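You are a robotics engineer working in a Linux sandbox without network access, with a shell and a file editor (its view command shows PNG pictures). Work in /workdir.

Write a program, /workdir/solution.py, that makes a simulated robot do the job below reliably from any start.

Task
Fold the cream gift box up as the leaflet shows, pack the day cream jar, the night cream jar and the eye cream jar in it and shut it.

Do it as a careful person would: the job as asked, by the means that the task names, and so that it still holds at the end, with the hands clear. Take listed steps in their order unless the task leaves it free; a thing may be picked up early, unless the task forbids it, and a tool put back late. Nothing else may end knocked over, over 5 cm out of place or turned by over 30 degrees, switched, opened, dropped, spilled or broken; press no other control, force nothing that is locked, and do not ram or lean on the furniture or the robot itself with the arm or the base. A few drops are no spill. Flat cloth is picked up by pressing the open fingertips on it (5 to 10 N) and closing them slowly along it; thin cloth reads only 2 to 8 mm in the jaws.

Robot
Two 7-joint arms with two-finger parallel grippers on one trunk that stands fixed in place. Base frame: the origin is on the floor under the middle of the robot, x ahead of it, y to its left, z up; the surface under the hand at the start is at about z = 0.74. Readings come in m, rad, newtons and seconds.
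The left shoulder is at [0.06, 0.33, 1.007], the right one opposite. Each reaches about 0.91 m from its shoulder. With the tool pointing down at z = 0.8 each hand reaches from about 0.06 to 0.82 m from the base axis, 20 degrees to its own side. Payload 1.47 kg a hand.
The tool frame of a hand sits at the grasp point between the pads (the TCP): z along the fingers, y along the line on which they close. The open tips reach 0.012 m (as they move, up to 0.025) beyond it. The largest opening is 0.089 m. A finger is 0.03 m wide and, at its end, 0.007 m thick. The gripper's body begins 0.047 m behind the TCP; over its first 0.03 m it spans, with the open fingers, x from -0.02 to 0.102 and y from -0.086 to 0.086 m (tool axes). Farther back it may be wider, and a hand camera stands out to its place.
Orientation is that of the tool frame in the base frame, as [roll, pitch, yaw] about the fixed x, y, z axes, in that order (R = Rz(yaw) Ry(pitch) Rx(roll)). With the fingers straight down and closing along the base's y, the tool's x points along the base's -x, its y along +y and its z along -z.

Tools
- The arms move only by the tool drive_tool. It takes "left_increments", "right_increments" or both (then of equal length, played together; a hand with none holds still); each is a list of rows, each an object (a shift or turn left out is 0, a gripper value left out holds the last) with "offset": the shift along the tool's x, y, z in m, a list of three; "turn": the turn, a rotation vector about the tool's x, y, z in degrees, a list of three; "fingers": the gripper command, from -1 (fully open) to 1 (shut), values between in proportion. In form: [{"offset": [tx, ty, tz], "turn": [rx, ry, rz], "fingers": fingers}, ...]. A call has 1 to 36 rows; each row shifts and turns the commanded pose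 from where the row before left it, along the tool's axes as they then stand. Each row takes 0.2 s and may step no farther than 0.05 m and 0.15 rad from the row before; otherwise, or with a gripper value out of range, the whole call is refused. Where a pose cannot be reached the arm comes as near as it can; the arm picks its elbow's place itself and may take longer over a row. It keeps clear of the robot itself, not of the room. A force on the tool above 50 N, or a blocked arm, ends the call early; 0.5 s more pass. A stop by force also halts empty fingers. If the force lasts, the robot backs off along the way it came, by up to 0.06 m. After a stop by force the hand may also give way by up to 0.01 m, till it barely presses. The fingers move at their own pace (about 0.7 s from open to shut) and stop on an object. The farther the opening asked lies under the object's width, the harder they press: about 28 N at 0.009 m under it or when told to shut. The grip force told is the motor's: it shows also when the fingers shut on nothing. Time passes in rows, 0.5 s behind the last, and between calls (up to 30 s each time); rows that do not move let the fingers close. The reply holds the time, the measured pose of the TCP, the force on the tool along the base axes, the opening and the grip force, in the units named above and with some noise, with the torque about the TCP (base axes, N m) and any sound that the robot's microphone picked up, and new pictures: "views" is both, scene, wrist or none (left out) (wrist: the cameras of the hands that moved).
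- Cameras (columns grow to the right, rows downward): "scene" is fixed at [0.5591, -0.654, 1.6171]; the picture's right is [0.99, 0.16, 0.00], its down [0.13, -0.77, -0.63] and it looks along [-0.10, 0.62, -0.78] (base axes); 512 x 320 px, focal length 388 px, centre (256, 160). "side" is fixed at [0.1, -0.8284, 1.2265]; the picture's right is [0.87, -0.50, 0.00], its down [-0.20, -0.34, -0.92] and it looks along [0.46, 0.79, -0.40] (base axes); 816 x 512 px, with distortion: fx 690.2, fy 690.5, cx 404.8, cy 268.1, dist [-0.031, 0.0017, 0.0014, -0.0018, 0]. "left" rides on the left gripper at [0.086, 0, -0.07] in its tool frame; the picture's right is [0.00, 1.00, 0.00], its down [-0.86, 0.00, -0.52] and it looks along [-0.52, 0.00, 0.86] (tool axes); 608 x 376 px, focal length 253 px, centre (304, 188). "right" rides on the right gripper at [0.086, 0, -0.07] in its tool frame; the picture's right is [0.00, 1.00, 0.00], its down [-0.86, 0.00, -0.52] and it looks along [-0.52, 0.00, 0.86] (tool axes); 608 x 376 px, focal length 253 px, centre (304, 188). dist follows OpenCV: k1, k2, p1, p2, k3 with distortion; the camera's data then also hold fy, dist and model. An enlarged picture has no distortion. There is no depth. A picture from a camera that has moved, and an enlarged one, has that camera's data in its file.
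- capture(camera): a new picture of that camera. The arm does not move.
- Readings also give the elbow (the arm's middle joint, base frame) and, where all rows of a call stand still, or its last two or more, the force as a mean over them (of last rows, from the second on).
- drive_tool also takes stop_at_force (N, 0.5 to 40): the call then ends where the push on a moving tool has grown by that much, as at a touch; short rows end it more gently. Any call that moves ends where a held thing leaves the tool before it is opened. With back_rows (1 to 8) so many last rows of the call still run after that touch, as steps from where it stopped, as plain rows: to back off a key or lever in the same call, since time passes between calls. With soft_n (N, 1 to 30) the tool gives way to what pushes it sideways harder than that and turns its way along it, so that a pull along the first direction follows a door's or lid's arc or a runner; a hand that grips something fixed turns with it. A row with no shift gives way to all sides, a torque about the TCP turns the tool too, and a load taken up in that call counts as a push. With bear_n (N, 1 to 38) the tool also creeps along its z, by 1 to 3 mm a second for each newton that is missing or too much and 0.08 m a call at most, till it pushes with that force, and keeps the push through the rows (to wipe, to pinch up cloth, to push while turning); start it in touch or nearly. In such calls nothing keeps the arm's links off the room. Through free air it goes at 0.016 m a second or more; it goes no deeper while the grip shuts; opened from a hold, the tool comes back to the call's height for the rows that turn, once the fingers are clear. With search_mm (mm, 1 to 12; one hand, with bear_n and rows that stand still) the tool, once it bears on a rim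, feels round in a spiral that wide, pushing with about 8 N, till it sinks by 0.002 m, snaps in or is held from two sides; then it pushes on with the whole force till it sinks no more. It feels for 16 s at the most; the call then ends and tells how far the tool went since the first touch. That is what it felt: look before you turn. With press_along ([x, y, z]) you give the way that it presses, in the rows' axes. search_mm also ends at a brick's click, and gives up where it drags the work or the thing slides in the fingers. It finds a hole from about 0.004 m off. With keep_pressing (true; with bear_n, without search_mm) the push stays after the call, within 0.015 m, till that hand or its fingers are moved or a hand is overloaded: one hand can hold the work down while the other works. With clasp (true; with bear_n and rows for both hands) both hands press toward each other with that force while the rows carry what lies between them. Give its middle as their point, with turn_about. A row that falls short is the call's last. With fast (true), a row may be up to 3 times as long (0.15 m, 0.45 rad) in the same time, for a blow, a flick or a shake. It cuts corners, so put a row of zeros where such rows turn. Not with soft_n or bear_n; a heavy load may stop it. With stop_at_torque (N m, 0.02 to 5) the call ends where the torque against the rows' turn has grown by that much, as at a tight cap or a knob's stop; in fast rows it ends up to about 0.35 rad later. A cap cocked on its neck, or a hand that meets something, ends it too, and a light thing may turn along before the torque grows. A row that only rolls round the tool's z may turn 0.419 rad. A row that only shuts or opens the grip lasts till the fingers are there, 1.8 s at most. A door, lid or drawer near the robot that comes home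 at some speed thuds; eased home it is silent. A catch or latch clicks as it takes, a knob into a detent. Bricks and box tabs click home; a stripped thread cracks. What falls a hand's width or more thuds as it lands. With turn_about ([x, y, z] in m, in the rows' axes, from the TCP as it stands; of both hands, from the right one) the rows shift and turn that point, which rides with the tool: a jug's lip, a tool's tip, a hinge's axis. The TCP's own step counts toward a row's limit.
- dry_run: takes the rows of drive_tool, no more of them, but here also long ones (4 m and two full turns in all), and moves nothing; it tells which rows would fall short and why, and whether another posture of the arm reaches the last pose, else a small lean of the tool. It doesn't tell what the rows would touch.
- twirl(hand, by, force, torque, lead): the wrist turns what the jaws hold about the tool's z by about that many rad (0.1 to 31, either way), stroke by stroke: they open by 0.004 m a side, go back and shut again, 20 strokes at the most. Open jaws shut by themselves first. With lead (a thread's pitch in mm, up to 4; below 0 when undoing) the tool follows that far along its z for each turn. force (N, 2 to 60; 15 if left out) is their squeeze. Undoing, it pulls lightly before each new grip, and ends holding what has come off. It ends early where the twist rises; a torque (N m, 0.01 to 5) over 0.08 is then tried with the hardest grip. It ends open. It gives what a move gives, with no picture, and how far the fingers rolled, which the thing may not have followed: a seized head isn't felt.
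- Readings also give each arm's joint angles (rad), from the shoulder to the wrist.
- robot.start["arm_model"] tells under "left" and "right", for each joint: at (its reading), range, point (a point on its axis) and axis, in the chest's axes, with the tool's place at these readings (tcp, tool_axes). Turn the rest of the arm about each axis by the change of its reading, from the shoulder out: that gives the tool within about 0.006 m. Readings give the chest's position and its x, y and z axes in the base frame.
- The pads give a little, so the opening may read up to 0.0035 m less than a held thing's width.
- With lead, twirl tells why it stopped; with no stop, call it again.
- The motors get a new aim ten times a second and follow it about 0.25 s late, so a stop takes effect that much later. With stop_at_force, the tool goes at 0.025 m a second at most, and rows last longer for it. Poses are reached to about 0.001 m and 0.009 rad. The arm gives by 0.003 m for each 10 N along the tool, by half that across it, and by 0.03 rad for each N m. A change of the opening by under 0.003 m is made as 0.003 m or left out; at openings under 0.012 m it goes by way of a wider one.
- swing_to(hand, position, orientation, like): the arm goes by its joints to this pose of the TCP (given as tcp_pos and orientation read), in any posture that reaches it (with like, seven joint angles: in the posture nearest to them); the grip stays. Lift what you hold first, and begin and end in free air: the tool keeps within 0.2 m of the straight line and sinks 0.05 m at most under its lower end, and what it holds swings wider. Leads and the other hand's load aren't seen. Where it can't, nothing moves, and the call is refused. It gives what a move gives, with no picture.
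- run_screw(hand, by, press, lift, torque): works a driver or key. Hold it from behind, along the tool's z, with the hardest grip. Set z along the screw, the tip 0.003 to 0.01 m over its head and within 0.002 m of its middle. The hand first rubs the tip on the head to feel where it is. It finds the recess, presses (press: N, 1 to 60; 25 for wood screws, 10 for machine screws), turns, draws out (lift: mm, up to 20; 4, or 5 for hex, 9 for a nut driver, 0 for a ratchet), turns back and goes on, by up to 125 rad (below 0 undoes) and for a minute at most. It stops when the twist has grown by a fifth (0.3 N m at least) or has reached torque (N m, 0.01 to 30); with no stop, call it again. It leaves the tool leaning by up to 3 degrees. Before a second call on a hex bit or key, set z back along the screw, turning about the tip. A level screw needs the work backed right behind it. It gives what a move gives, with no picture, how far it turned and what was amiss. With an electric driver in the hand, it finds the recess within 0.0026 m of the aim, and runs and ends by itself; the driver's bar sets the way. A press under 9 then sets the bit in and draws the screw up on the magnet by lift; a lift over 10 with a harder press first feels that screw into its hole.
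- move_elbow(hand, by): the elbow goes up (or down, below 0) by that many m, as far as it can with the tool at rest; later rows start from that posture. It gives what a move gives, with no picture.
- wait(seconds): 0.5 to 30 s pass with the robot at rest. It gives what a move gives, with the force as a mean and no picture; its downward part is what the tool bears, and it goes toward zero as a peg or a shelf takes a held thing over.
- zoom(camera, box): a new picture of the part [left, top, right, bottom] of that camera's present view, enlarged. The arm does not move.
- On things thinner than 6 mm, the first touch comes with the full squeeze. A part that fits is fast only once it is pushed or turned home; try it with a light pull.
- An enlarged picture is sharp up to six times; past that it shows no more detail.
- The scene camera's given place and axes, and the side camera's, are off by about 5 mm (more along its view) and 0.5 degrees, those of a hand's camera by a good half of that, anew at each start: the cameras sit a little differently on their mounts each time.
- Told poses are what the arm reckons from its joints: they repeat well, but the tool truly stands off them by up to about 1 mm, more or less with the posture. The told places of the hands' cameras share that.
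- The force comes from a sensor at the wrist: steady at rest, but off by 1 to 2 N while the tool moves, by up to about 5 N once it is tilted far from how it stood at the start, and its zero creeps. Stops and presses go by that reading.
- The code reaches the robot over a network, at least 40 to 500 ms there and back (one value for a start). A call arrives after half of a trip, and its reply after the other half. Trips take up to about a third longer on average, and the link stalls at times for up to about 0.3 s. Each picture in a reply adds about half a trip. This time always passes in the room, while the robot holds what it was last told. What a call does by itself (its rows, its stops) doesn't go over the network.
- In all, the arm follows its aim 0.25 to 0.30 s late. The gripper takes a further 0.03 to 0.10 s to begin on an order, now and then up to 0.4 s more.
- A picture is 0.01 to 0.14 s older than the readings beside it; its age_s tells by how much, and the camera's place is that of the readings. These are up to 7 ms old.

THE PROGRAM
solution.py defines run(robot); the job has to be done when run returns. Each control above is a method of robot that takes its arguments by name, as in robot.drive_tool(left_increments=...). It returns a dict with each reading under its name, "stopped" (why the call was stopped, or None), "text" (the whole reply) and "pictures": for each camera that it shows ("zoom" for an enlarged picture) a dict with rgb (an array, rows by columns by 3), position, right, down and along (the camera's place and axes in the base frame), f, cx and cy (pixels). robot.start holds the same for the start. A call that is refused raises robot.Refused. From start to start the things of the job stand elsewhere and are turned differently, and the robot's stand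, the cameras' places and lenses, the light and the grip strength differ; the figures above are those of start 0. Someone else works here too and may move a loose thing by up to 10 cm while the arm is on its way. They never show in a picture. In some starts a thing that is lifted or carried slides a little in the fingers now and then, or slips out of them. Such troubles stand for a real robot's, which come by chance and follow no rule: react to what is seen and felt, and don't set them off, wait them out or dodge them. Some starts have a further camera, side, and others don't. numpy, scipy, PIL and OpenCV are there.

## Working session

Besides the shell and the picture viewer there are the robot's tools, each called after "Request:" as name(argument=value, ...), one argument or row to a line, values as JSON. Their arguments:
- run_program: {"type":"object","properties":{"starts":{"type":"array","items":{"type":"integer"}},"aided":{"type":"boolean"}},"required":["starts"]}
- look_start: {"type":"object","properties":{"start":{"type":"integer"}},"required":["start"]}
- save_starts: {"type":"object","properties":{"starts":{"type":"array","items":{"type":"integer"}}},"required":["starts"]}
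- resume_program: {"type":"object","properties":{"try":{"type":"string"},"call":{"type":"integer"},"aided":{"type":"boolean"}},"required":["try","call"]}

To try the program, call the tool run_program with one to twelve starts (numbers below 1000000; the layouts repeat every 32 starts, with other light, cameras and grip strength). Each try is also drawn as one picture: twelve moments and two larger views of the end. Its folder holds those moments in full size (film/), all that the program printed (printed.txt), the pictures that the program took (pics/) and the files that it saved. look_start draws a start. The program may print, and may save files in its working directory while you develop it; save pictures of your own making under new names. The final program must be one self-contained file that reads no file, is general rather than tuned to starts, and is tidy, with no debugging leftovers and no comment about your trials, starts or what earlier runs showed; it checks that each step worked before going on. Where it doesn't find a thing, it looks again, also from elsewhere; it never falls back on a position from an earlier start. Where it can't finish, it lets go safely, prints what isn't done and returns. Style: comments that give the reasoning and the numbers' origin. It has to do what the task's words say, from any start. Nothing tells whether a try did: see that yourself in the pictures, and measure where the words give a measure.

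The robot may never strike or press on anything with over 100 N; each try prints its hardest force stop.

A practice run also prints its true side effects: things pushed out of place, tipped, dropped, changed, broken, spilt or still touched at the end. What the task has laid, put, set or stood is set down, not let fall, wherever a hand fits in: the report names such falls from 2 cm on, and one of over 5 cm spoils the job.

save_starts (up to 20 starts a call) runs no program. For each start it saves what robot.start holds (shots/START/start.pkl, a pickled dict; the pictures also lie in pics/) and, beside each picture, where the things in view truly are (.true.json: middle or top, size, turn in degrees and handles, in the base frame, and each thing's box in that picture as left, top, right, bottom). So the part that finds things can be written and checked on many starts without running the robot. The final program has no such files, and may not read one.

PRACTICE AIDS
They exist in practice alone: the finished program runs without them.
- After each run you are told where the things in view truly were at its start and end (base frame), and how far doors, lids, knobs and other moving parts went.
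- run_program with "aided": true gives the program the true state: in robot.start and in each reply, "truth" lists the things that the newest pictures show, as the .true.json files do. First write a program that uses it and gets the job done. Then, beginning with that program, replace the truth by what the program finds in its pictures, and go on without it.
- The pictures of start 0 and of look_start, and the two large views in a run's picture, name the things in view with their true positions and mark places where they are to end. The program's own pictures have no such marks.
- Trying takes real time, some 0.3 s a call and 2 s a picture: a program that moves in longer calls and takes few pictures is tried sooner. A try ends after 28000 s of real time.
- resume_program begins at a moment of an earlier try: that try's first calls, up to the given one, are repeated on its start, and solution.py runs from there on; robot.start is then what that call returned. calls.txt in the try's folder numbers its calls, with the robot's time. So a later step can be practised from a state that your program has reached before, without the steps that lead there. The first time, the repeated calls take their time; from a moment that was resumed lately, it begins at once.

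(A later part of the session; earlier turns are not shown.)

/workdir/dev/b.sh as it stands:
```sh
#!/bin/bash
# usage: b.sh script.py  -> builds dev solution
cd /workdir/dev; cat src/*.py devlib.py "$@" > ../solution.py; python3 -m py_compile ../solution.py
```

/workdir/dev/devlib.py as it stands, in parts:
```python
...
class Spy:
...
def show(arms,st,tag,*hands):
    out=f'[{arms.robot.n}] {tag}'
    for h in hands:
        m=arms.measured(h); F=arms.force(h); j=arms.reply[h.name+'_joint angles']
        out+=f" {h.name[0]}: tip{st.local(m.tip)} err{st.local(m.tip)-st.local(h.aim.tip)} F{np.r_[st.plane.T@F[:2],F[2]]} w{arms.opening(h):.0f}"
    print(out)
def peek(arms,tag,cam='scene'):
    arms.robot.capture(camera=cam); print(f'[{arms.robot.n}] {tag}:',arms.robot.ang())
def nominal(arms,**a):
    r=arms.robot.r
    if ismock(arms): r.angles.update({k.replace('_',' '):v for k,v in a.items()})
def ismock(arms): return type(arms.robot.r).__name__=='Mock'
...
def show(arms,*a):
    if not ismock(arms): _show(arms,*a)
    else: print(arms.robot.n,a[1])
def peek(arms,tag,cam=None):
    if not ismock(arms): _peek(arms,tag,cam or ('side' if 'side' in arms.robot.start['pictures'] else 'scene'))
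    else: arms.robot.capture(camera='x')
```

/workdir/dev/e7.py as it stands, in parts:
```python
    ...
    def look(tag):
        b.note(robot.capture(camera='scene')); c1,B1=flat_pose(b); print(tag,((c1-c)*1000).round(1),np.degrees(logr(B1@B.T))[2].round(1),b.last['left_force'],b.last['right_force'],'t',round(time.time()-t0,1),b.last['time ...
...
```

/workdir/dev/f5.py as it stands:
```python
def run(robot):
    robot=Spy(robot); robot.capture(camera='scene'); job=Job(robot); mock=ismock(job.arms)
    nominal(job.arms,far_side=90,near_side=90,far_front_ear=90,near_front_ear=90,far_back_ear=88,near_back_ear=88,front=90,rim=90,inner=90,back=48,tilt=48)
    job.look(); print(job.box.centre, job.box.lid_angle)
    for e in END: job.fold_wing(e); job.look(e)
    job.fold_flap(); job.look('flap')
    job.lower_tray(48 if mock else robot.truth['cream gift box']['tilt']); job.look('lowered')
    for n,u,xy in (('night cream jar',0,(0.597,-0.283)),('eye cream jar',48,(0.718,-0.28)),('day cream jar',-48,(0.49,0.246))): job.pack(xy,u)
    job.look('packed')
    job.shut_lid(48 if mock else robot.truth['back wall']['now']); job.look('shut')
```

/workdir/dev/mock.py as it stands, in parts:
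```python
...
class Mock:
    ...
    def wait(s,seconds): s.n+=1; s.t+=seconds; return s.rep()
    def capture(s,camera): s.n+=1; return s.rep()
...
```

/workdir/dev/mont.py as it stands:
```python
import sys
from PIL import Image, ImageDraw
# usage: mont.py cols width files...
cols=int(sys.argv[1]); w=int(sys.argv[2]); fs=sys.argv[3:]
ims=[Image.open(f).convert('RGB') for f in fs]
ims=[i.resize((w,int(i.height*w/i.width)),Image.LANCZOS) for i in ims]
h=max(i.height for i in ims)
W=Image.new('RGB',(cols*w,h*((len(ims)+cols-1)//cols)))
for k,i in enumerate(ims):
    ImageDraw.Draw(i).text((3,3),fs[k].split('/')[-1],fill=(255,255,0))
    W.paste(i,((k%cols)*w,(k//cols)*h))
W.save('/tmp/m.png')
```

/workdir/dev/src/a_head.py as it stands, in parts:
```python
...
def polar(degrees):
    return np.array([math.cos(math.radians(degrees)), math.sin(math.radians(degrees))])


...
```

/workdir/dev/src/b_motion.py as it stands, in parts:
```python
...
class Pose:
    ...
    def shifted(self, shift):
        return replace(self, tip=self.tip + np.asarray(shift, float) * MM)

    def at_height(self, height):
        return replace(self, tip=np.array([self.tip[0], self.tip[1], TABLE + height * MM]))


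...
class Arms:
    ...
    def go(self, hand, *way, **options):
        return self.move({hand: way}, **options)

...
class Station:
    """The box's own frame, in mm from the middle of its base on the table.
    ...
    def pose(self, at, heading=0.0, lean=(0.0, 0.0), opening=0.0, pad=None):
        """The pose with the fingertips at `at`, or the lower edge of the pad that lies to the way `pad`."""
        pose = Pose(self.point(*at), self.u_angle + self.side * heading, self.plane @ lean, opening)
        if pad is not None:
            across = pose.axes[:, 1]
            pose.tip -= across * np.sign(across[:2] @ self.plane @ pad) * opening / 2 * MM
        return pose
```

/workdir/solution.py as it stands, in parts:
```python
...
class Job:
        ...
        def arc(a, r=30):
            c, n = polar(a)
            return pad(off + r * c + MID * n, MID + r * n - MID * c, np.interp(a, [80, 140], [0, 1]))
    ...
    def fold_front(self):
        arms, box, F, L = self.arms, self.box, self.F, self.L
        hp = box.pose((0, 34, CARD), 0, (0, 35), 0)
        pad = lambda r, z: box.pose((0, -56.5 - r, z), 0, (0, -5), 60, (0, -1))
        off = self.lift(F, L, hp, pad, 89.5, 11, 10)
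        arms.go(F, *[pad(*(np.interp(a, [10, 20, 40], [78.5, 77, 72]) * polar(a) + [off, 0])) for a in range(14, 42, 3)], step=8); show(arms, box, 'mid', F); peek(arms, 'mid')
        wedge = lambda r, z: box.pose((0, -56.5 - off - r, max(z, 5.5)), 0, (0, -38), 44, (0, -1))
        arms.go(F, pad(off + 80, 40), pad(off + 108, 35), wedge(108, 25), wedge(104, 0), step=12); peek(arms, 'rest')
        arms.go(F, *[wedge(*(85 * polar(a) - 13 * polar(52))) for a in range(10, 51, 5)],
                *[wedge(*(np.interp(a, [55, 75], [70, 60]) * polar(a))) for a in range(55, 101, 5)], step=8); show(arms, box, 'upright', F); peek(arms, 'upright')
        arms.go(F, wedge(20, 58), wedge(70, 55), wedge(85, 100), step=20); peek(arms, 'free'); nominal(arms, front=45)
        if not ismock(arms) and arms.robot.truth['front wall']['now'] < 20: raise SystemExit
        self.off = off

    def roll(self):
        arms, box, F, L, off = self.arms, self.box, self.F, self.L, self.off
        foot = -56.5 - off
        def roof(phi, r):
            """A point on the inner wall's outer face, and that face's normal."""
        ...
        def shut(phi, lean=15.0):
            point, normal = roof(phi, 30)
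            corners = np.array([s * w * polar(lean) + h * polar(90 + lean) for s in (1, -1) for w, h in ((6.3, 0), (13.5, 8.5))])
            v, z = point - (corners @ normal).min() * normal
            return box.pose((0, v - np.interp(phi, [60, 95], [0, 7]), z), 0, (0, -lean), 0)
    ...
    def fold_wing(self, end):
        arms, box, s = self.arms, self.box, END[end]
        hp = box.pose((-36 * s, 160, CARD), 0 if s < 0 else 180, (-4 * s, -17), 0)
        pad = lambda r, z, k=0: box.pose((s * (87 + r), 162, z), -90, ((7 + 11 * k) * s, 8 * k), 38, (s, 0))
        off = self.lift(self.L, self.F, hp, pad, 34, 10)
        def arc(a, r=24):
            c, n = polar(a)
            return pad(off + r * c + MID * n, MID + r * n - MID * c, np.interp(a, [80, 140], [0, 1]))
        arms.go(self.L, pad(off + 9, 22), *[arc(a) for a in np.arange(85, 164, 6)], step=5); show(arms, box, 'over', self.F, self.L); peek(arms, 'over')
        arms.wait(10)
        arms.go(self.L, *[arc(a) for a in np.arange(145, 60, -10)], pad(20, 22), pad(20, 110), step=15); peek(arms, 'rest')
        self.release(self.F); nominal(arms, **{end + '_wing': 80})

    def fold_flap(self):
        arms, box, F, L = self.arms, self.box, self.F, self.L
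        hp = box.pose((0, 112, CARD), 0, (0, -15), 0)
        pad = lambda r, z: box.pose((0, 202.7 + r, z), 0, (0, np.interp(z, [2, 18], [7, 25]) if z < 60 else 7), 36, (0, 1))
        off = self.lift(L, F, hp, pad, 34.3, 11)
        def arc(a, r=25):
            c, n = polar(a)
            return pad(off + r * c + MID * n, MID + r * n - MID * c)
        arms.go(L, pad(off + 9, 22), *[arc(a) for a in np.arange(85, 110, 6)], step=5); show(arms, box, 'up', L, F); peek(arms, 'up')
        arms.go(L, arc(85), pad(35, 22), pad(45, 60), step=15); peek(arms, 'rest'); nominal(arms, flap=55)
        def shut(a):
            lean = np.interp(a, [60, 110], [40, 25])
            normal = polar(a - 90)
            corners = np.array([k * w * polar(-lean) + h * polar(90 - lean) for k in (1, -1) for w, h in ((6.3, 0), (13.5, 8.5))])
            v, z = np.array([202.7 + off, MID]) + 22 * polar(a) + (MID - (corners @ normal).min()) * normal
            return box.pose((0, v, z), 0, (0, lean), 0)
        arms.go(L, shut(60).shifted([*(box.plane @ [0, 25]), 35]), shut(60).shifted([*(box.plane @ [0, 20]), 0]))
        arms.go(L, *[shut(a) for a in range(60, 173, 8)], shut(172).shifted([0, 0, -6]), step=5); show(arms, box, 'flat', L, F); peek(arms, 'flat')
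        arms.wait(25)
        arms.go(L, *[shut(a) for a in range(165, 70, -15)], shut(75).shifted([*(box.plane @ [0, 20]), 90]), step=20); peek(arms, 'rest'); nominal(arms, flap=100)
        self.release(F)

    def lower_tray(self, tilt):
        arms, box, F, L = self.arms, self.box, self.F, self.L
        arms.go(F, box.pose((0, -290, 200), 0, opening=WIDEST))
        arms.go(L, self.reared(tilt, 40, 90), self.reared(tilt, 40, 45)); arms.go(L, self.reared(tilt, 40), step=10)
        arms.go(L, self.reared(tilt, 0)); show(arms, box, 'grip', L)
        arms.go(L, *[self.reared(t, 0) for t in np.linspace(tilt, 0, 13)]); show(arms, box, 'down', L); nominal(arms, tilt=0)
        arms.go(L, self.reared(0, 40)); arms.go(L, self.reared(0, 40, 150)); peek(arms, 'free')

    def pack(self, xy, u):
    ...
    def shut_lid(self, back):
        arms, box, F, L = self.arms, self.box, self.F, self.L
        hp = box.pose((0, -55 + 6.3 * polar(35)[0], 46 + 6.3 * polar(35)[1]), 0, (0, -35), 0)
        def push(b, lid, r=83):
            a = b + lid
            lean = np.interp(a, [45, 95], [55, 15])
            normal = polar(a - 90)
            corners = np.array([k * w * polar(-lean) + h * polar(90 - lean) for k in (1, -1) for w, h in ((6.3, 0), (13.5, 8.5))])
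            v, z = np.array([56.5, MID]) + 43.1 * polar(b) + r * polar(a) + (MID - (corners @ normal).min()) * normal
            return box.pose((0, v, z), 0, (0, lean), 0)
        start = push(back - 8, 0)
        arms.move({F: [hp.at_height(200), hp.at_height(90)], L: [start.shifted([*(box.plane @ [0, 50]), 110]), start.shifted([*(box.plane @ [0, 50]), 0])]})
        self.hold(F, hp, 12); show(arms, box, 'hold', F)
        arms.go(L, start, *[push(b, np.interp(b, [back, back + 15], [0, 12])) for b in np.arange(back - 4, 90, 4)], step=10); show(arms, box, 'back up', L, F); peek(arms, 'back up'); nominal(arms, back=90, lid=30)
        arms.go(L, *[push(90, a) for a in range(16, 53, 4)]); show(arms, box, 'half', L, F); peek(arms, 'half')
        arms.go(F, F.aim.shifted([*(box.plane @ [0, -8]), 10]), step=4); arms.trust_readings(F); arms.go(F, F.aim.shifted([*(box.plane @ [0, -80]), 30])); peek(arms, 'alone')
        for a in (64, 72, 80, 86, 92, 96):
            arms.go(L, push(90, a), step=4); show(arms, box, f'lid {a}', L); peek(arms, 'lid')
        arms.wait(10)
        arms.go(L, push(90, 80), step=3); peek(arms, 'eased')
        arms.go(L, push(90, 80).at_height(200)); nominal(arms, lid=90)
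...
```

Request:
resume_program(
  try="024_start29",
  call=164,
  aided=true,
)

```text
start 29: the program ran to its end; ended at 614 s after 126 calls; force stops 0; side effects: none; picture: runs/025_start29/film.png
truly, at the start (base frame, m): cream gift box middle [0.596, -0.028, 0.741], turned 12.0 degrees; day cream jar middle [0.49, 0.246, 0.752], turned -63.0 degrees; cream gift box inside top [0.596, -0.026, 0.743], turned 12.0 degrees; night cream jar middle [0.597, -0.283, 0.752], turned 97.0 degrees; eye cream jar middle [0.718, -0.28, 0.752], turned -36.0 degrees; cream gift box left front ear middle [0.502, -0.129, 0.741], turned to -0.0 degrees (shut 90.0, open 0.0); cream gift box left lid wing middle [0.464, 0.102, 0.741], turned to 0.0 degrees (shut 90.0, open 0.0); cream gift box inner wall middle [0.622, -0.153, 0.741], turned to 0.0 degrees (shut 90.0, open 0.0); cream gift box lid flap middle [0.551, 0.187, 0.741], turned to 0.0 degrees (shut 90.0, open 0.0); cream gift box wall top middle [0.617, -0.129, 0.741], turned to -0.0 degrees (shut 90.0, open 0.0); cream gift box lid middle [0.565, 0.12, 0.741], turned to -0.0 degrees (shut 90.0, open 0.0); cream gift box left back ear middle [0.47, 0.025, 0.741], turned to 0.0 degrees (shut 90.0, open 0.0); cream gift box front wall middle [0.612, -0.104, 0.741], turned to -0.0 degrees (shut 90.0, open 0.0); cream gift box back wall middle [0.58, 0.049, 0.741], turned to -0.0 degrees (shut 90.0, open 0.0); cream gift box left side middle [0.485, -0.051, 0.741], turned to 0.0 degrees (shut 90.0, open 0.0); cream gift box right lid wing middle [0.665, 0.144, 0.741], turned to 0.0 degrees (shut 90.0, open 0.0)
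truly, at the end (base frame, m): cream gift box middle [0.56, -0.045, 0.741], turned -1.0 degrees; day cream jar middle [0.511, -0.04, 0.755], turned -63.0 degrees; cream gift box inside top [0.56, -0.043, 0.743], turned -1.0 degrees; night cream jar middle [0.559, -0.041, 0.755], turned 97.0 degrees; eye cream jar middle [0.609, -0.041, 0.755], turned -36.0 degrees; cream gift box lid flap middle [0.56, -0.007, 0.865], turned to 103.1 degrees (shut 90.0, open 0.0); cream gift box lid middle [0.561, 0.023, 0.825], turned to 55.6 degrees (shut 90.0, open 0.0); cream gift box right lid wing middle [0.645, 0.006, 0.822], turned to 98.6 degrees (shut 90.0, open 0.0); cream gift box wall top middle [0.559, -0.098, 0.785], turned to 82.2 degrees (shut 90.0, open 0.0); cream gift box front wall middle [0.559, -0.102, 0.763], turned to 89.4 degrees (shut 90.0, open 0.0); cream gift box left lid wing middle [0.476, 0.009, 0.822], turned to 99.9 degrees (shut 90.0, open 0.0); cream gift box inner wall middle [0.559, -0.095, 0.764], turned to 96.7 degrees (shut 90.0, open 0.0); cream gift box right front ear middle [0.623, -0.099, 0.763], turned to 89.5 degrees (shut 90.0, open 0.0); cream gift box back wall middle [0.561, 0.025, 0.758], turned to 51.7 degrees (shut 90.0, open 0.0); cream gift box left front ear middle [0.494, -0.097, 0.763], turned to 89.5 degrees (shut 90.0, open 0.0); cream gift box right back ear middle [0.628, 0.009, 0.763], turned to 86.6 degrees (shut 90.0, open 0.0)
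truly, parts that move: cream gift box left front ear turns from 90 (shut) to 0 (open) degrees: -0 at the start, -0 to 110.5 on the way, 89.5 at the end; cream gift box left lid wing turns from 90 (shut) to 0 (open) degrees: 0 at the start, 0 to 167.2 on the way, 99.9 at the end; cream gift box inner wall turns from 90 (shut) to 0 (open) degrees: 0 at the start, 0 to 108.7 on the way, 96.7 at the end; cream gift box lid flap turns from 90 (shut) to 0 (open) degrees: 0 at the start, 0 to 172 on the way, 103.1 at the end; cream gift box wall top turns from 90 (shut) to 0 (open) degrees: -0 at the start, -0 to 98.3 on the way, 82.2 at the end; cream gift box lid turns from 90 (shut) to 0 (open) degrees: -0 at the start, -0.2 to 93.8 on the way, 55.6 at the end; cream gift box left back ear turns from 90 (shut) to 0 (open) degrees: 0 at the start, 0 to 90.1 on the way, 90.1 at the end; cream gift box front wall turns from 90 (shut) to 0 (open) degrees: -0 at the start, -0 to 93.7 on the way, 89.4 at the end
c=[0.563, -0.024, 0.782] yaw=-1.0 tilt=45
[58] rest: fl=104 | c=[0.563, -0.024, 0.782] yaw=-1.0 tilt=45
[62] LOOK flap  | c=[0.56, -0.026, 0.781] yaw=-1.0 tilt=44
[66] grip l: tip[ -1.3 -11.8  88.7] err[-1.3  0.   0.4] F[ 0.2  0.3 -0.4] w10
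[67] down l: tip[ -0.4 -53.2  16.4] err[-0.4 -0.1 -0. ] F[0.4 0.2 0. ] w10
[70] free:  | c=[0.56, -0.042, 0.741] yaw=-1.0 tilt=0
[72] LOOK lowered  | c=[0.56, -0.042, 0.741] yaw=-1.0 tilt=0
[76] jar r: tip[  39.6 -238.5    6.7] err[-0.3  1.9 -1.3] F[-0.1 -0.5 -0.3] w42
[78] put r: tip[-0.5  4.2 11.2] err[-0.5  1.7  0. ] F[ 0.  -0.1 -0.5] w42
[84] jar r: tip[ 160.5 -234.1    7.1] err[-0.3  2.1 -0.9] F[-0.1 -0.2 -0.1] w42
[86] put r: tip[47.6  4.5 12.4] err[-0.4  2.   1.2] F[ 0.1 -0.2 -0.6] w42
[92] jar l: tip[-71.6 289.4   7.8] err[ 1.   1.9 -0.2] F[ 0.2  0.2 -0.2] w42
[94] put l: tip[-48.2   3.3  11.1] err[-0.2  0.8 -0.1] F[ 0.2 -0.1 -0.5] w42
[98] LOOK packed  | c=[0.56, -0.042, 0.741] yaw=-1.0 tilt=0
[101] hold r: tip[ -0.2 -49.4  48. ] err[ 3.   2.  -3.1] F[ 1.3  0.8 11.7] w0
[102] back up l: tip[ -0.8  52.6 128. ] err[-0.8  0.3  0.1] F[ 0.2  1.2 -0.3] w0 r: tip[ -0.  -50.5  48. ] err[ 3.2  1.  -3.1] F[ 0.3 -0.7 12.3] w0
[103] back up: lid=7 | c=[0.56, -0.042, 0.742] yaw=-1.0 tilt=1
[104] half l: tip[-0.9 -5.9 98.5] err[-0.9  0.6 -0.2] F[0.4 2.  0.6] w0 r: tip[  0.  -51.   47.9] err[ 3.2  0.4 -3.2] F[ 0.1 -1.7 12.8] w0
[105] half: bw=91 lid=50 | c=[0.56, -0.042, 0.743] yaw=-1.0 tilt=2
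[108] alone: beR=90 beL=90 | c=[0.56, -0.045, 0.741] yaw=-1.0 tilt=0
[109] lid 64 l: tip[ -0.8 -16.6  83.4] err[-0.8  0.3  0.1] F[0.2 0.1 1.4] w0
[110] lid: lid=62 | c=[0.56, -0.045, 0.741] yaw=-1.0 tilt=0
[111] lid 72 l: tip[ -0.8 -21.4  72.3] err[-0.8  0.5  0.4] F[-0.   0.4  1.4] w0
[112] lid: lid=70 | c=[0.56, -0.045, 0.741] yaw=-1.0 tilt=0
[113] lid 80 l: tip[ -0.8 -24.6  61.2] err[-0.8  0.3  0.3] F[-0.3  1.   1.5] w0
[114] lid: lid=78 | c=[0.56, -0.045, 0.741] yaw=-1.0 tilt=0
[115] lid 86 l: tip[ -0.9 -25.5  53.2] err[-0.9  0.6  0.2] F[ 0.3 -0.4  1.5] w0
[116] lid: lid=85 | c=[0.56, -0.045, 0.741] yaw=-1.0 tilt=0
[117] lid 92 l: tip[ -1.2 -26.   45.9] err[-1.2  0.6  1. ] F[-0.4  0.2  2.8] w0
[118] lid: lid=90 | c=[0.56, -0.045, 0.741] yaw=-1.0 tilt=0
[119] lid 96 l: tip[ -1.2 -25.8  41.1] err[-1.2  0.6  1.6] F[-0.5  0.4  3.4] w0
[120] lid: lid=94 | c=[0.56, -0.045, 0.741] yaw=-1.0 tilt=0
[123] eased: bw=87 lid=83 | c=[0.56, -0.045, 0.741] yaw=-1.0 tilt=0
[126] LOOK shut beR=87 bw=52 lid=56 | c=[0.56, -0.045, 0.741] yaw=-1.0 tilt=0
```

```bash
cd /workdir; head -42 runs/025_start29/printed.txt | cut -c1-170; ls runs/025_start29/pics | grep png | tail -12; python3 dev/mont.py 3 560 $(ls runs/025_start29/pics/*.png | tail -6)
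```

```text
[3] LOOK  sR=89 feR=90 feL=90 beR=86 fw=89 wt=82 iw=97 bw=48 | c=[0.568, -0.02, 0.784] yaw=-1.0 tilt=48
[ 0.6 -0. ] 89.03435671593331
[7] hold r: tip[-36.4 160.3   3.8] err[ 0.9  5.6 -0.6] F[-1.9 -3.4 24.7] w0
[10] edge r: tip[-36.7 160.6   3.8] err[ 0.6  5.9 -0.6] F[-2.2 -3.5 24.8] w0 l: tip[101.3 162.2   6.2] err[5.1 0.2 3.4] F[12.1 -2.2  0.2] w40
[11] preload off=0.1 r: tip[-37.3 160.9   3.7] err[ 0.1  6.1 -0.7] F[-3.4 -3.4 25.1] w0 l: tip[ 99.9 163.5   6.9] err[7.6 1.5 4. ] F[14.7 -1.5  0.7] w40
[12] lifted r: tip[-37.4 161.    3.7] err[-0.   6.2 -0.7] F[-3.3 -3.  24.9] w0 l: tip[ 90.  163.5  27.8] err[6.3 1.5 6.5] F[10.5  0.7  5.5] w40
[13] over r: tip[-37.4 161.    3.7] err[-0.   6.2 -0.7] F[-3.2 -3.2 24.8] w0 l: tip[ 47.  162.4  18. ] err[ 0.5 -0.   2.3] F[1.  0.4 4. ] w38
[14] over: sL=89 beL=87 wR=163 | c=[0.569, -0.018, 0.784] yaw=0.0 tilt=48
[17] rest: wR=99 | c=[0.569, -0.017, 0.784] yaw=0.0 tilt=48
[21] LOOK far bw=46 | c=[0.568, -0.021, 0.782] yaw=0.0 tilt=46
[25] hold r: tip[ 36.6 161.5   3. ] err[10.3  6.3 -1.4] F[ 5.6  1.2 24. ] w0
[28] edge r: tip[ 36.5 161.4   3.1] err[10.3  6.2 -1.3] F[ 5.5  1.4 24.2] w0 l: tip[-100.1  161.4    3.2] err[-4.  -0.6  0.2] F[-7.4  0.6  5.7] w40
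[29] preload off=-1.0 r: tip[ 36.5 161.4   3.1] err[10.3  6.2 -1.3] F[ 5.8  1.2 23.8] w0 l: tip[-99.3 161.4   2.9] err[-8.2 -0.6 -0.1] F[-13.7   2.4   7.5] w41
[30] lifted r: tip[ 36.5 161.4   3. ] err[10.3  6.2 -1.4] F[ 6.1  1.5 23.6] w0 l: tip[-94.3 161.3  19.5] err[-11.8  -0.7  -1.9] F[-18.4   3.1   6.3] w41
[31] over r: tip[ 36.8 161.3   3. ] err[10.6  6.1 -1.4] F[ 5.5  0.1 25.4] w0 l: tip[-45.9 161.4  16.6] err[-0.5 -1.   0.9] F[-2.1  0.4  3.3] w38
[32] over: wL=166 | c=[0.57, -0.02, 0.782] yaw=0.0 tilt=46
[35] rest: wL=100 | c=[0.57, -0.02, 0.782] yaw=0.0 tilt=46
[39] LOOK near bw=45 | c=[0.563, -0.024, 0.782] yaw=0.0 tilt=45
[43] hold r: tip[  1.3 112.5   3.1] err[ 7.1  1.2 -1.3] F[-2.5 -5.3 24.9] w0
[46] edge r: tip[  1.3 112.6   3.1] err[ 7.1  1.3 -1.3] F[-2.2 -5.2 24.7] w0 l: tip[  0.6 218.1   3.2] err[0.6 5.  0.4] F[-1.9  7.3  3.2] w38
[47] preload off=-0.0 r: tip[  1.3 112.6   3.1] err[ 7.1  1.3 -1.3] F[-2.2 -5.4 24.8] w0 l: tip[  0.6 217.7   3.1] err[0.6 9.6 0.3] F[-2.2 11.6  4.2] w38
[48] lifted r: tip[  1.7 111.9   3.1] err[ 7.5  0.7 -1.3] F[-2.3 -6.5 24.9] w0 l: tip[  1.8 213.7  25.6] err[ 1.8 12.4 -0.5] F[-2.6 15.5  2.9] w39
[49] up l: tip[  1.6 181.9  34.5] err[1.6 2.3 1.4] F[-0.4  4.1  3.2] w37 r: tip[  1.7 112.    3.1] err[ 7.5  0.7 -1.3] F[-1.9 -6.4 25. ] w0
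[50] up: fl=99 | c=[0.563, -0.024, 0.782] yaw=-1.0 tilt=45
[52] rest: fl=49 | c=[0.563, -0.024, 0.782] yaw=-1.0 tilt=45
[54] flat l: tip[  1.3 181.9   6.3] err[1.3 0.5 4.6] F[-2.8  2.7  9.6] w0 r: tip[  1.7 112.2   3.1] err[ 7.6  0.9 -1.3] F[-1.  -5.5 24.3] w0
[55] flat: fl=172 | c=[0.563, -0.024, 0.782] yaw=-1.0 tilt=45
[58] rest: fl=104 | c=[0.563, -0.024, 0.782] yaw=-1.0 tilt=45
[62] LOOK flap  | c=[0.56, -0.026, 0.781] yaw=-1.0 tilt=44
[66] grip l: tip[ -1.3 -11.8  88.7] err[-1.3  0.   0.4] F[ 0.2  0.3 -0.4] w10
[67] down l: tip[ -0.4 -53.2  16.4] err[-0.4 -0.1 -0. ] F[0.4 0.2 0. ] w10
[70] free:  | c=[0.56, -0.042, 0.741] yaw=-1.0 tilt=0
[72] LOOK lowered  | c=[0.56, -0.042, 0.741] yaw=-1.0 tilt=0
[76] jar r: tip[  39.6 -238.5    6.7] err[-0.3  1.9 -1.3] F[-0.1 -0.5 -0.3] w42
[78] put r: tip[-0.5  4.2 11.2] err[-0.5  1.7  0. ] F[ 0.  -0.1 -0.5] w42
[84] jar r: tip[ 160.5 -234.1    7.1] err[-0.3  2.1 -0.9] F[-0.1 -0.2 -0.1] w42
[86] put r: tip[47.6  4.5 12.4] err[-0.4  2.   1.2] F[ 0.1 -0.2 -0.6] w42
[92] jar l: tip[-71.6 289.4   7.8] err[ 1.   1.9 -0.2] F[ 0.2  0.2 -0.2] w42
[94] put l: tip[-48.2   3.3  11.1] err[-0.2  0.8 -0.1] F[ 0.2 -0.1 -0.5] w42
[98] LOOK packed  | c=[0.56, -0.042, 0.741] yaw=-1.0 tilt=0
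[101] hold r: tip[ -0.2 -49.4  48. ] err[ 3.   2.  -3.1] F[ 1.3  0.8 11.7] w0
[102] back up l: tip[ -0.8  52.6 128. ] err[-0.8  0.3  0.1] F[ 0.2  1.2 -0.3] w0 r: tip[ -0.  -50.5  48. ] err[ 3.2  1.  -3.1] F[ 0.3 -0.7 12.3] w0
308_scene.png
311_scene.png
313_scene.png
315_scene.png
317_scene.png
319_scene.png
321_scene.png
323_scene.png
326_scene.png
329_left.png
329_right.png
329_scene.png
```

View /tmp/m.png

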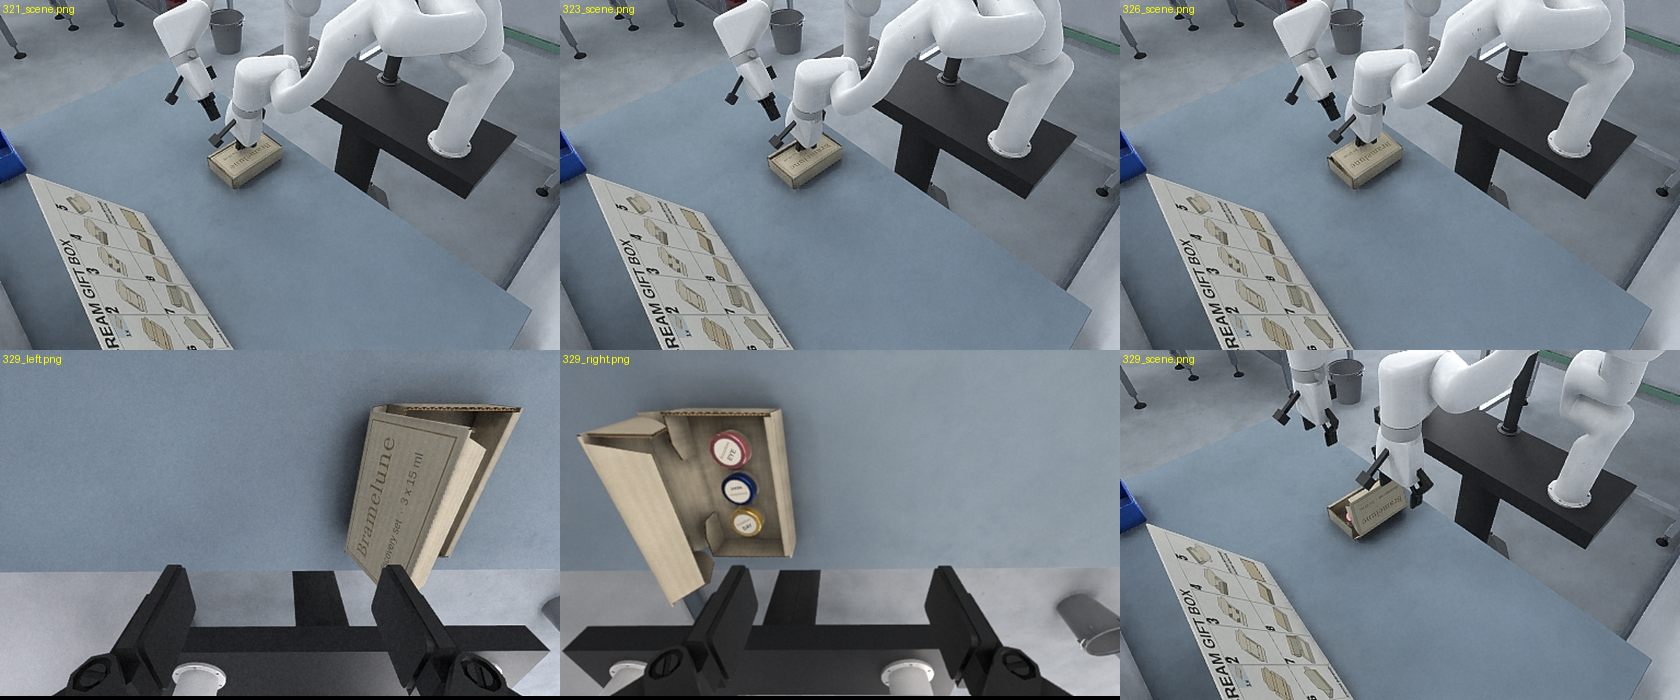

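```bash
cd /workdir/dev; python3 - <<'E'
s=open('steps.py').read()
s=s.replace("*[arc(a) for a in np.arange(85, 164, 6)]","*[arc(a) for a in np.linspace(85, 145, 11)]").replace("for a in np.arange(145, 60, -10)], pad(20, 22)","for a in np.arange(135, 60, -10)], pad(20, 22)")
s=s.replace("arms.go(L, *[shut(a) for a in range(60, 173, 8)], shut(172).shifted([0, 0, -6]), step=5)","arms.go(L, *[shut(a) for a in np.linspace(60, 148, 12)], step=5)").replace("arms.wait(25)\n        arms.go(L, *[shut(a) for a in range(165, 70, -15)]","arms.go(L, *[shut(a) for a in range(135, 70, -15)]")
a=s.index("        for a in (64, 72, 80, 86, 92, 96):"); 
s=s[:a]+'''        arms.go(L, *[push(90, a) for a in (56, 60, 64, 67)]); peek(arms, 'lid')
        tuck = lambda v: box.pose((0, v - 6.3 * polar(40)[0], 58 - 6.3 * polar(40)[1]), 0, (0, -40), 0)
        arms.go(F, tuck(-90), tuck(-62)); arms.go(F, tuck(-42), step=4); show(arms, box, 'tuck', L, F); peek(arms, 'tuck')
        arms.go(L, *[push(90, a) for a in (70, 73, 76, 78)]); show(arms, box, 'in', L, F); peek(arms, 'in')
        arms.go(F, tuck(-60), tuck(-120).at_height(80), step=15); peek(arms, 'alone')
        for a in (84, 92, 96, 100):
            arms.go(L, push(90, a), step=4); show(arms, box, f'lid {a}', L); peek(arms, 'lid')
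        arms.wait(10)
        arms.go(L, push(90, 80), step=3); peek(arms, 'eased')
        arms.go(L, push(90, 80).at_height(200)); nominal(arms, lid=90)
'''
open('steps.py','w').write(s)
E
./b.sh steps.py f5.py; python3 mock.py | grep call | tail -12
```

```text
   call 94 rows 1: hands 204 wrist/knuckle-1 | table 49 left/carrier1 | card 5 left/carrier1/rim | reach 0.550
   call 103 rows 10: hands 31 carrier1/knuckle-1 | table 130 left/carrier-1 | card 0 left/carrier-1/lid | reach 0.558
   call 108 rows 4: hands 88 knuckle1/knuckle-1 | table 110 left/carrier-1 | card -5 left/carrier-1/lid | reach 0.564
   call 111 rows 5: hands 13 knuckle1/knuckle-1 | table 69 right/carrier1 | card 32 right/carrier2-1/flap | reach 0.502
   call 113 rows 4: hands -1 knuckle1/knuckle-1 | table 95 left/carrier-1 | card -8 left/carrier1/flap | reach 0.566
   call 115 rows 7: hands 6 knuckle1/knuckle-1 | table 69 right/carrier1 | card 41 right/carrier2-1/flap | reach 0.500
   call 117 rows 3: hands 74 knuckle1/rib-1 | table 87 left/carrier-1 | card -15 left/body/lid | reach 0.567
   call 119 rows 3: hands 68 knuckle1/rib-1 | table 76 left/carrier-1 | card -25 left/body/lid | reach 0.568
   call 121 rows 2: hands 66 knuckle1/rib-1 | table 71 left/carrier-1 | card -30 left/body/flap | reach 0.568
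   call 123 rows 2: hands 65 knuckle1/rib-1 | table 65 left/carrier-1 | card -30 left/body/flap | reach 0.567
   call 126 rows 9: hands 66 knuckle1/rib-1 | table 68 left/carrier-1 | card -30 left/body/flap | reach 0.567
   call 128 rows 4: hands 74 knuckle1/knuckle-1 | table 127 left/carrier-1 | card -5 left/carrier-1/flap | reach 0.567
```

Request:
resume_program(
  try="024_start29",
  call=164,
  aided=true,
)

```text
start 29: the program ran to its end; ended at 586 s after 130 calls; force stops 0; side effects: none; picture: runs/026_start29/film.png
truly, at the start (base frame, m): cream gift box middle [0.596, -0.028, 0.741], turned 12.0 degrees; day cream jar middle [0.49, 0.246, 0.752], turned -63.0 degrees; cream gift box inside top [0.596, -0.026, 0.743], turned 12.0 degrees; night cream jar middle [0.597, -0.283, 0.752], turned 97.0 degrees; eye cream jar middle [0.718, -0.28, 0.752], turned -36.0 degrees; cream gift box left front ear middle [0.502, -0.129, 0.741], turned to -0.0 degrees (shut 90.0, open 0.0); cream gift box left lid wing middle [0.464, 0.102, 0.741], turned to 0.0 degrees (shut 90.0, open 0.0); cream gift box inner wall middle [0.622, -0.153, 0.741], turned to 0.0 degrees (shut 90.0, open 0.0); cream gift box lid flap middle [0.551, 0.187, 0.741], turned to 0.0 degrees (shut 90.0, open 0.0); cream gift box wall top middle [0.617, -0.129, 0.741], turned to -0.0 degrees (shut 90.0, open 0.0); cream gift box lid middle [0.565, 0.12, 0.741], turned to -0.0 degrees (shut 90.0, open 0.0); cream gift box left back ear middle [0.47, 0.025, 0.741], turned to 0.0 degrees (shut 90.0, open 0.0); cream gift box front wall middle [0.612, -0.104, 0.741], turned to -0.0 degrees (shut 90.0, open 0.0); cream gift box back wall middle [0.58, 0.049, 0.741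], turned to -0.0 degrees (shut 90.0, open 0.0); cream gift box left side middle [0.485, -0.051, 0.741], turned to 0.0 degrees (shut 90.0, open 0.0); cream gift box right lid wing middle [0.665, 0.144, 0.741], turned to 0.0 degrees (shut 90.0, open 0.0)
truly, at the end (base frame, m): cream gift box middle [0.563, -0.045, 0.741], turned -1.0 degrees; day cream jar middle [0.515, -0.04, 0.755], turned -64.0 degrees; cream gift box inside top [0.563, -0.044, 0.743], turned -1.0 degrees; night cream jar middle [0.563, -0.043, 0.755], turned 98.0 degrees; eye cream jar middle [0.612, -0.044, 0.755], turned -35.0 degrees; cream gift box wall top middle [0.563, -0.099, 0.785], turned to 82.2 degrees (shut 90.0, open 0.0); cream gift box front wall middle [0.562, -0.102, 0.763], turned to 89.4 degrees (shut 90.0, open 0.0); cream gift box inner wall middle [0.563, -0.095, 0.764], turned to 96.8 degrees (shut 90.0, open 0.0); cream gift box right front ear middle [0.627, -0.099, 0.763], turned to 89.5 degrees (shut 90.0, open 0.0); cream gift box lid flap middle [0.563, -0.091, 0.761], turned to 86.4 degrees (shut 90.0, open 0.0); cream gift box lid middle [0.563, -0.04, 0.781], turned to 93.7 degrees (shut 90.0, open 0.0); cream gift box back wall middle [0.564, 0.011, 0.763], turned to 89.9 degrees (shut 90.0, open 0.0); cream gift box right lid wing middle [0.651, -0.043, 0.766], turned to 87.5 degrees (shut 90.0, open 0.0); cream gift box right side middle [0.655, -0.046, 0.763], turned to 89.6 degrees (shut 90.0, open 0.0); cream gift box left lid wing middle [0.475, -0.041, 0.766], turned to 87.5 degrees (shut 90.0, open 0.0); cream gift box left side middle [0.471, -0.044, 0.763], turned to 89.6 degrees (shut 90.0, open 0.0)
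truly, parts that move: cream gift box left front ear turns from 90 (shut) to 0 (open) degrees: -0 at the start, -0 to -0 on the way, -0 at the end; cream gift box left lid wing turns from 90 (shut) to 0 (open) degrees: 0 at the start, 0 to 145.3 on the way, 87.5 at the end; cream gift box inner wall turns from 90 (shut) to 0 (open) degrees: 0 at the start, 0 to 98.4 on the way, 96.8 at the end; cream gift box lid flap turns from 90 (shut) to 0 (open) degrees: 0 at the start, 0 to 140.6 on the way, 86.4 at the end; cream gift box wall top turns from 90 (shut) to 0 (open) degrees: -0 at the start, -0 to 82.3 on the way, 82.2 at the end; cream gift box lid turns from 90 (shut) to 0 (open) degrees: -0 at the start, -0.1 to 93.7 on the way, 93.7 at the end; cream gift box left back ear turns from 90 (shut) to 0 (open) degrees: 0 at the start, 0 to 90.1 on the way, 89.5 at the end; cream gift box front wall turns from 90 (shut) to 0 (open) degrees: -0 at the start, -0 to 89.5 on the way, 89.4 at the end
r[-0.9  0.8 -0.5] F[ 0.5 -0.2  0. ] w10
[69] free:  | c=[0.562, -0.041, 0.741] yaw=-1.0 tilt=0
[71] LOOK lowered  | c=[0.562, -0.041, 0.741] yaw=-1.0 tilt=0
[75] jar r: tip[  37.5 -242.3    8.2] err[-0.4 -0.5  0.2] F[-0.2 -0.4 -0.7] w42
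[77] put r: tip[ 0.4  2.3 11.6] err[ 0.4 -0.2  0.4] F[ 0.1 -0.4 -0.7] w42
[83] jar r: tip[ 159.  -238.2    8.6] err[ 0.2 -0.7  0.6] F[-0.1 -0.3 -0.4] w42
[85] put r: tip[49.2  2.3 11.7] err[ 1.2 -0.2  0.5] F[-0.1 -0.4 -0.5] w42
[91] jar l: tip[-73.9 287.2   8.1] err[0.6 1.1 0.1] F[ 0.2  0.3 -0.3] w42
[93] put l: tip[-48.5   4.5  10.7] err[-0.5  2.  -0.5] F[ 0.2  0.2 -0.4] w42
[97] LOOK packed  | c=[0.562, -0.041, 0.741] yaw=-1.0 tilt=0
[100] hold r: tip[ -0.3 -48.8  47.9] err[ 3.   2.6 -3.2] F[ 1.2  1.3 11.8] w0
[101] back up l: tip[ -0.8  54.1 127.7] err[-0.8  0.6 -0.3] F[ 0.2  1.2 -0.1] w0 r: tip[ -0.3 -50.2  48.1] err[ 3.   1.2 -3. ] F[ 0.2 -0.9 12.3] w0
[102] back up: bw=90 lid=6 | c=[0.562, -0.041, 0.743] yaw=-1.0 tilt=2
[103] half l: tip[-0.5 -5.8 98.4] err[-0.5  0.7 -0.3] F[0.2 1.7 0.6] w0 r: tip[ -0.2 -50.4  48.1] err[ 3.1  1.  -3. ] F[ 0.4 -1.2 11.9] w0
[104] half: lid=50 wR=85 | c=[0.562, -0.041, 0.743] yaw=-1.0 tilt=1
[107] alone: beR=90 beL=90 | c=[0.562, -0.044, 0.741] yaw=-1.0 tilt=0
[109] lid: lid=65 wR=86 | c=[0.562, -0.045, 0.741] yaw=-1.0 tilt=0
[111] tuck l: tip[ -0.5 -17.9  79. ] err[-0.5  1.1 -0.1] F[0.4 2.7 2.3] w0 r: tip[  0.8 -48.1  53.1] err[ 0.8 -1.3 -0.9] F[ 0.7 -4.6 -1.4] w0
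[112] tuck: fl=112 | c=[0.563, -0.045, 0.741] yaw=-1.0 tilt=0
[113] in l: tip[  0.1 -22.4  67.4] err[0.1 1.9 3.8] F[-1.8  6.2  8.9] w0 r: tip[  0.4 -50.8  50. ] err[ 0.4 -4.  -4. ] F[ 1.  -7.2 -0.8] w0
[114] in: lid=74 fl=117 | c=[0.563, -0.044, 0.741] yaw=-1.0 tilt=0
[116] alone: lid=78 fl=97 | c=[0.563, -0.045, 0.741] yaw=-1.0 tilt=0
[117] lid 84 l: tip[ -0.6 -25.2  54.9] err[-0.6  0.6 -0.7] F[0.2 0.5 1.8] w0
[118] lid: lid=84 fl=95 | c=[0.563, -0.045, 0.741] yaw=-1.0 tilt=0
[119] lid 92 l: tip[ -0.6 -26.2  44.9] err[-0.6  0.3 -0. ] F[-0.6  0.6  2.8] w0
[120] lid: lid=91 wR=87 wL=87 fl=89 | c=[0.563, -0.045, 0.741] yaw=-1.0 tilt=0
[121] lid 96 l: tip[ -0.7 -26.1  41.8] err[-0.7  0.3  2.2] F[-2.1  1.8  6.3] w0
[122] lid: lid=93 fl=87 | c=[0.563, -0.045, 0.741] yaw=-1.0 tilt=0
[123] lid 100 l: tip[ -0.6 -26.1  41.4] err[-0.6 -0.2  7.2] F[-3.7  3.1 12.6] w0
[124] lid:  | c=[0.563, -0.045, 0.741] yaw=-1.0 tilt=0
[127] eased:  | c=[0.563, -0.045, 0.741] yaw=-1.0 tilt=0
[130] LOOK shut  | c=[0.563, -0.045, 0.741] yaw=-1.0 tilt=0
```

```bash
cd /workdir; grep -E "rest|TEXT|over:|flat:" runs/026_start29/printed.txt | cut -c1-170;  python3 dev/mont.py 3 560 $(ls runs/026_start29/pics/*.png | tail -3); grep -n "" runs/026_start29/calls.txt | sed -n '258,263p'
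```

```text
[14] over: beL=87 wR=139 | c=[0.569, -0.018, 0.784] yaw=0.0 tilt=48
[17] rest: wR=84 | c=[0.569, -0.018, 0.784] yaw=-1.0 tilt=48
[32] over: wL=145 | c=[0.57, -0.021, 0.783] yaw=0.0 tilt=46
[35] rest: wL=86 | c=[0.57, -0.021, 0.783] yaw=0.0 tilt=46
[52] rest: fl=48 | c=[0.564, -0.024, 0.782] yaw=0.0 tilt=45
[55] flat: fl=141 | c=[0.564, -0.024, 0.782] yaw=0.0 tilt=45
[57] rest: fl=72 | c=[0.564, -0.024, 0.782] yaw=0.0 tilt=45
258:258 528.7 s drive_tool
259:259 531.1 s drive_tool
260:260 533.3 s drive_tool
261:261 534.9 s drive_tool
262:262 537.9 s drive_tool
263:263 539.1 s drive_tool
```

View /tmp/m.png

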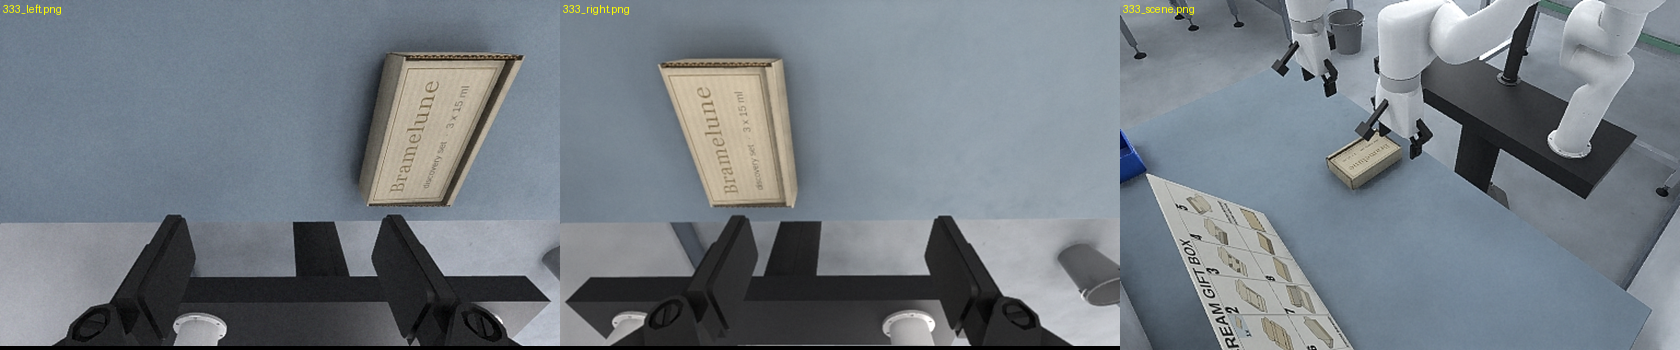

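```bash
cd /workdir/dev; python3 - <<'E'
s=open('steps.py').read()
s=s.replace("""        def shut(a):
            lean = np.interp(a, [60, 110], [40, 25])""","""        self.off = off

    def fold_flap2(self):
        arms, box, F, L, off = self.arms, self.box, self.F, self.L, self.off
        def shut(a):
            lean = np.interp(a, [60, 110], [40, 25])""")
s=s.replace("lean = np.interp(a, [45, 95], [55, 15])","lean = np.interp(a, [45, 80], [55, 30])").replace("def push(b, lid, r=83)","def push(b, lid, r=80)")
s=s.replace("arms.go(F, tuck(-42), step=4)","arms.go(F, tuck(-44), step=4)").replace("for a in (70, 73, 76, 78)]","for a in (70, 73, 76)]")
a=s.index("        for a in (84, 92, 96, 100):")
s=s[:a]+'''        for a in (87, 89, 91, 93):
            arms.go(L, push(90, a), step=4); show(arms, box, f'lid {a}', L); peek(arms, 'lid')
            arms.go(L, push(90, 82), step=3); peek(arms, '  eased')
        arms.go(L, push(90, 80).at_height(200)); nominal(arms, lid=90)
'''
open('steps.py','w').write(s)
E
cat > f6.py <<'E'
def run(robot):
    robot=Spy(robot); robot.capture(camera='scene'); job=Job(robot); mock=ismock(job.arms)
    if not mock: job.box=Station((0.5635,-0.0395),89.5,1)
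    job.off=0
    job.fold_flap2(); job.look('flap')
    job.lower_tray(48 if mock else robot.truth['cream gift box']['tilt']); job.look('lowered')
    for n,u,xy in (('night cream jar',0,(0.597,-0.283)),('eye cream jar',48,(0.718,-0.28)),('day cream jar',-48,(0.49,0.246))): job.pack(xy,u)
    job.look('packed')
    job.shut_lid(48 if mock else robot.truth['back wall']['now']); job.look('shut'); job.arms.wait(30); job.look('later')
E
./b.sh steps.py f6.py; python3 mock.py | grep call | tail -16 | cut -c1-60
```

```text
   call 52 rows 10: hands 42 rib1/carrier2-1 | table 118 lef
   call 57 rows 4: hands 111 rib1/rib-1 | table 100 left/car
   call 62 rows 3: hands 18 plate1/rib-1 | table 89 left/car
   call 66 rows 4: hands 91 rib1/plate-1 | table 75 left/car
   call 68 rows 3: hands 91 rib1/plate-1 | table 77 left/car
   call 70 rows 3: hands 91 rib1/plate-1 | table 72 left/car
   call 72 rows 4: hands 91 rib1/plate-1 | table 75 left/car
   call 74 rows 3: hands 91 rib1/plate-1 | table 70 left/car
   call 76 rows 4: hands 91 rib1/plate-1 | table 73 left/car
   call 78 rows 4: hands 91 rib1/plate-1 | table 67 left/car
   call 80 rows 5: hands 91 rib1/plate-1 | table 70 left/car
   call 82 rows 4: hands 91 rib1/rib-1 | table 117 left/carr
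```

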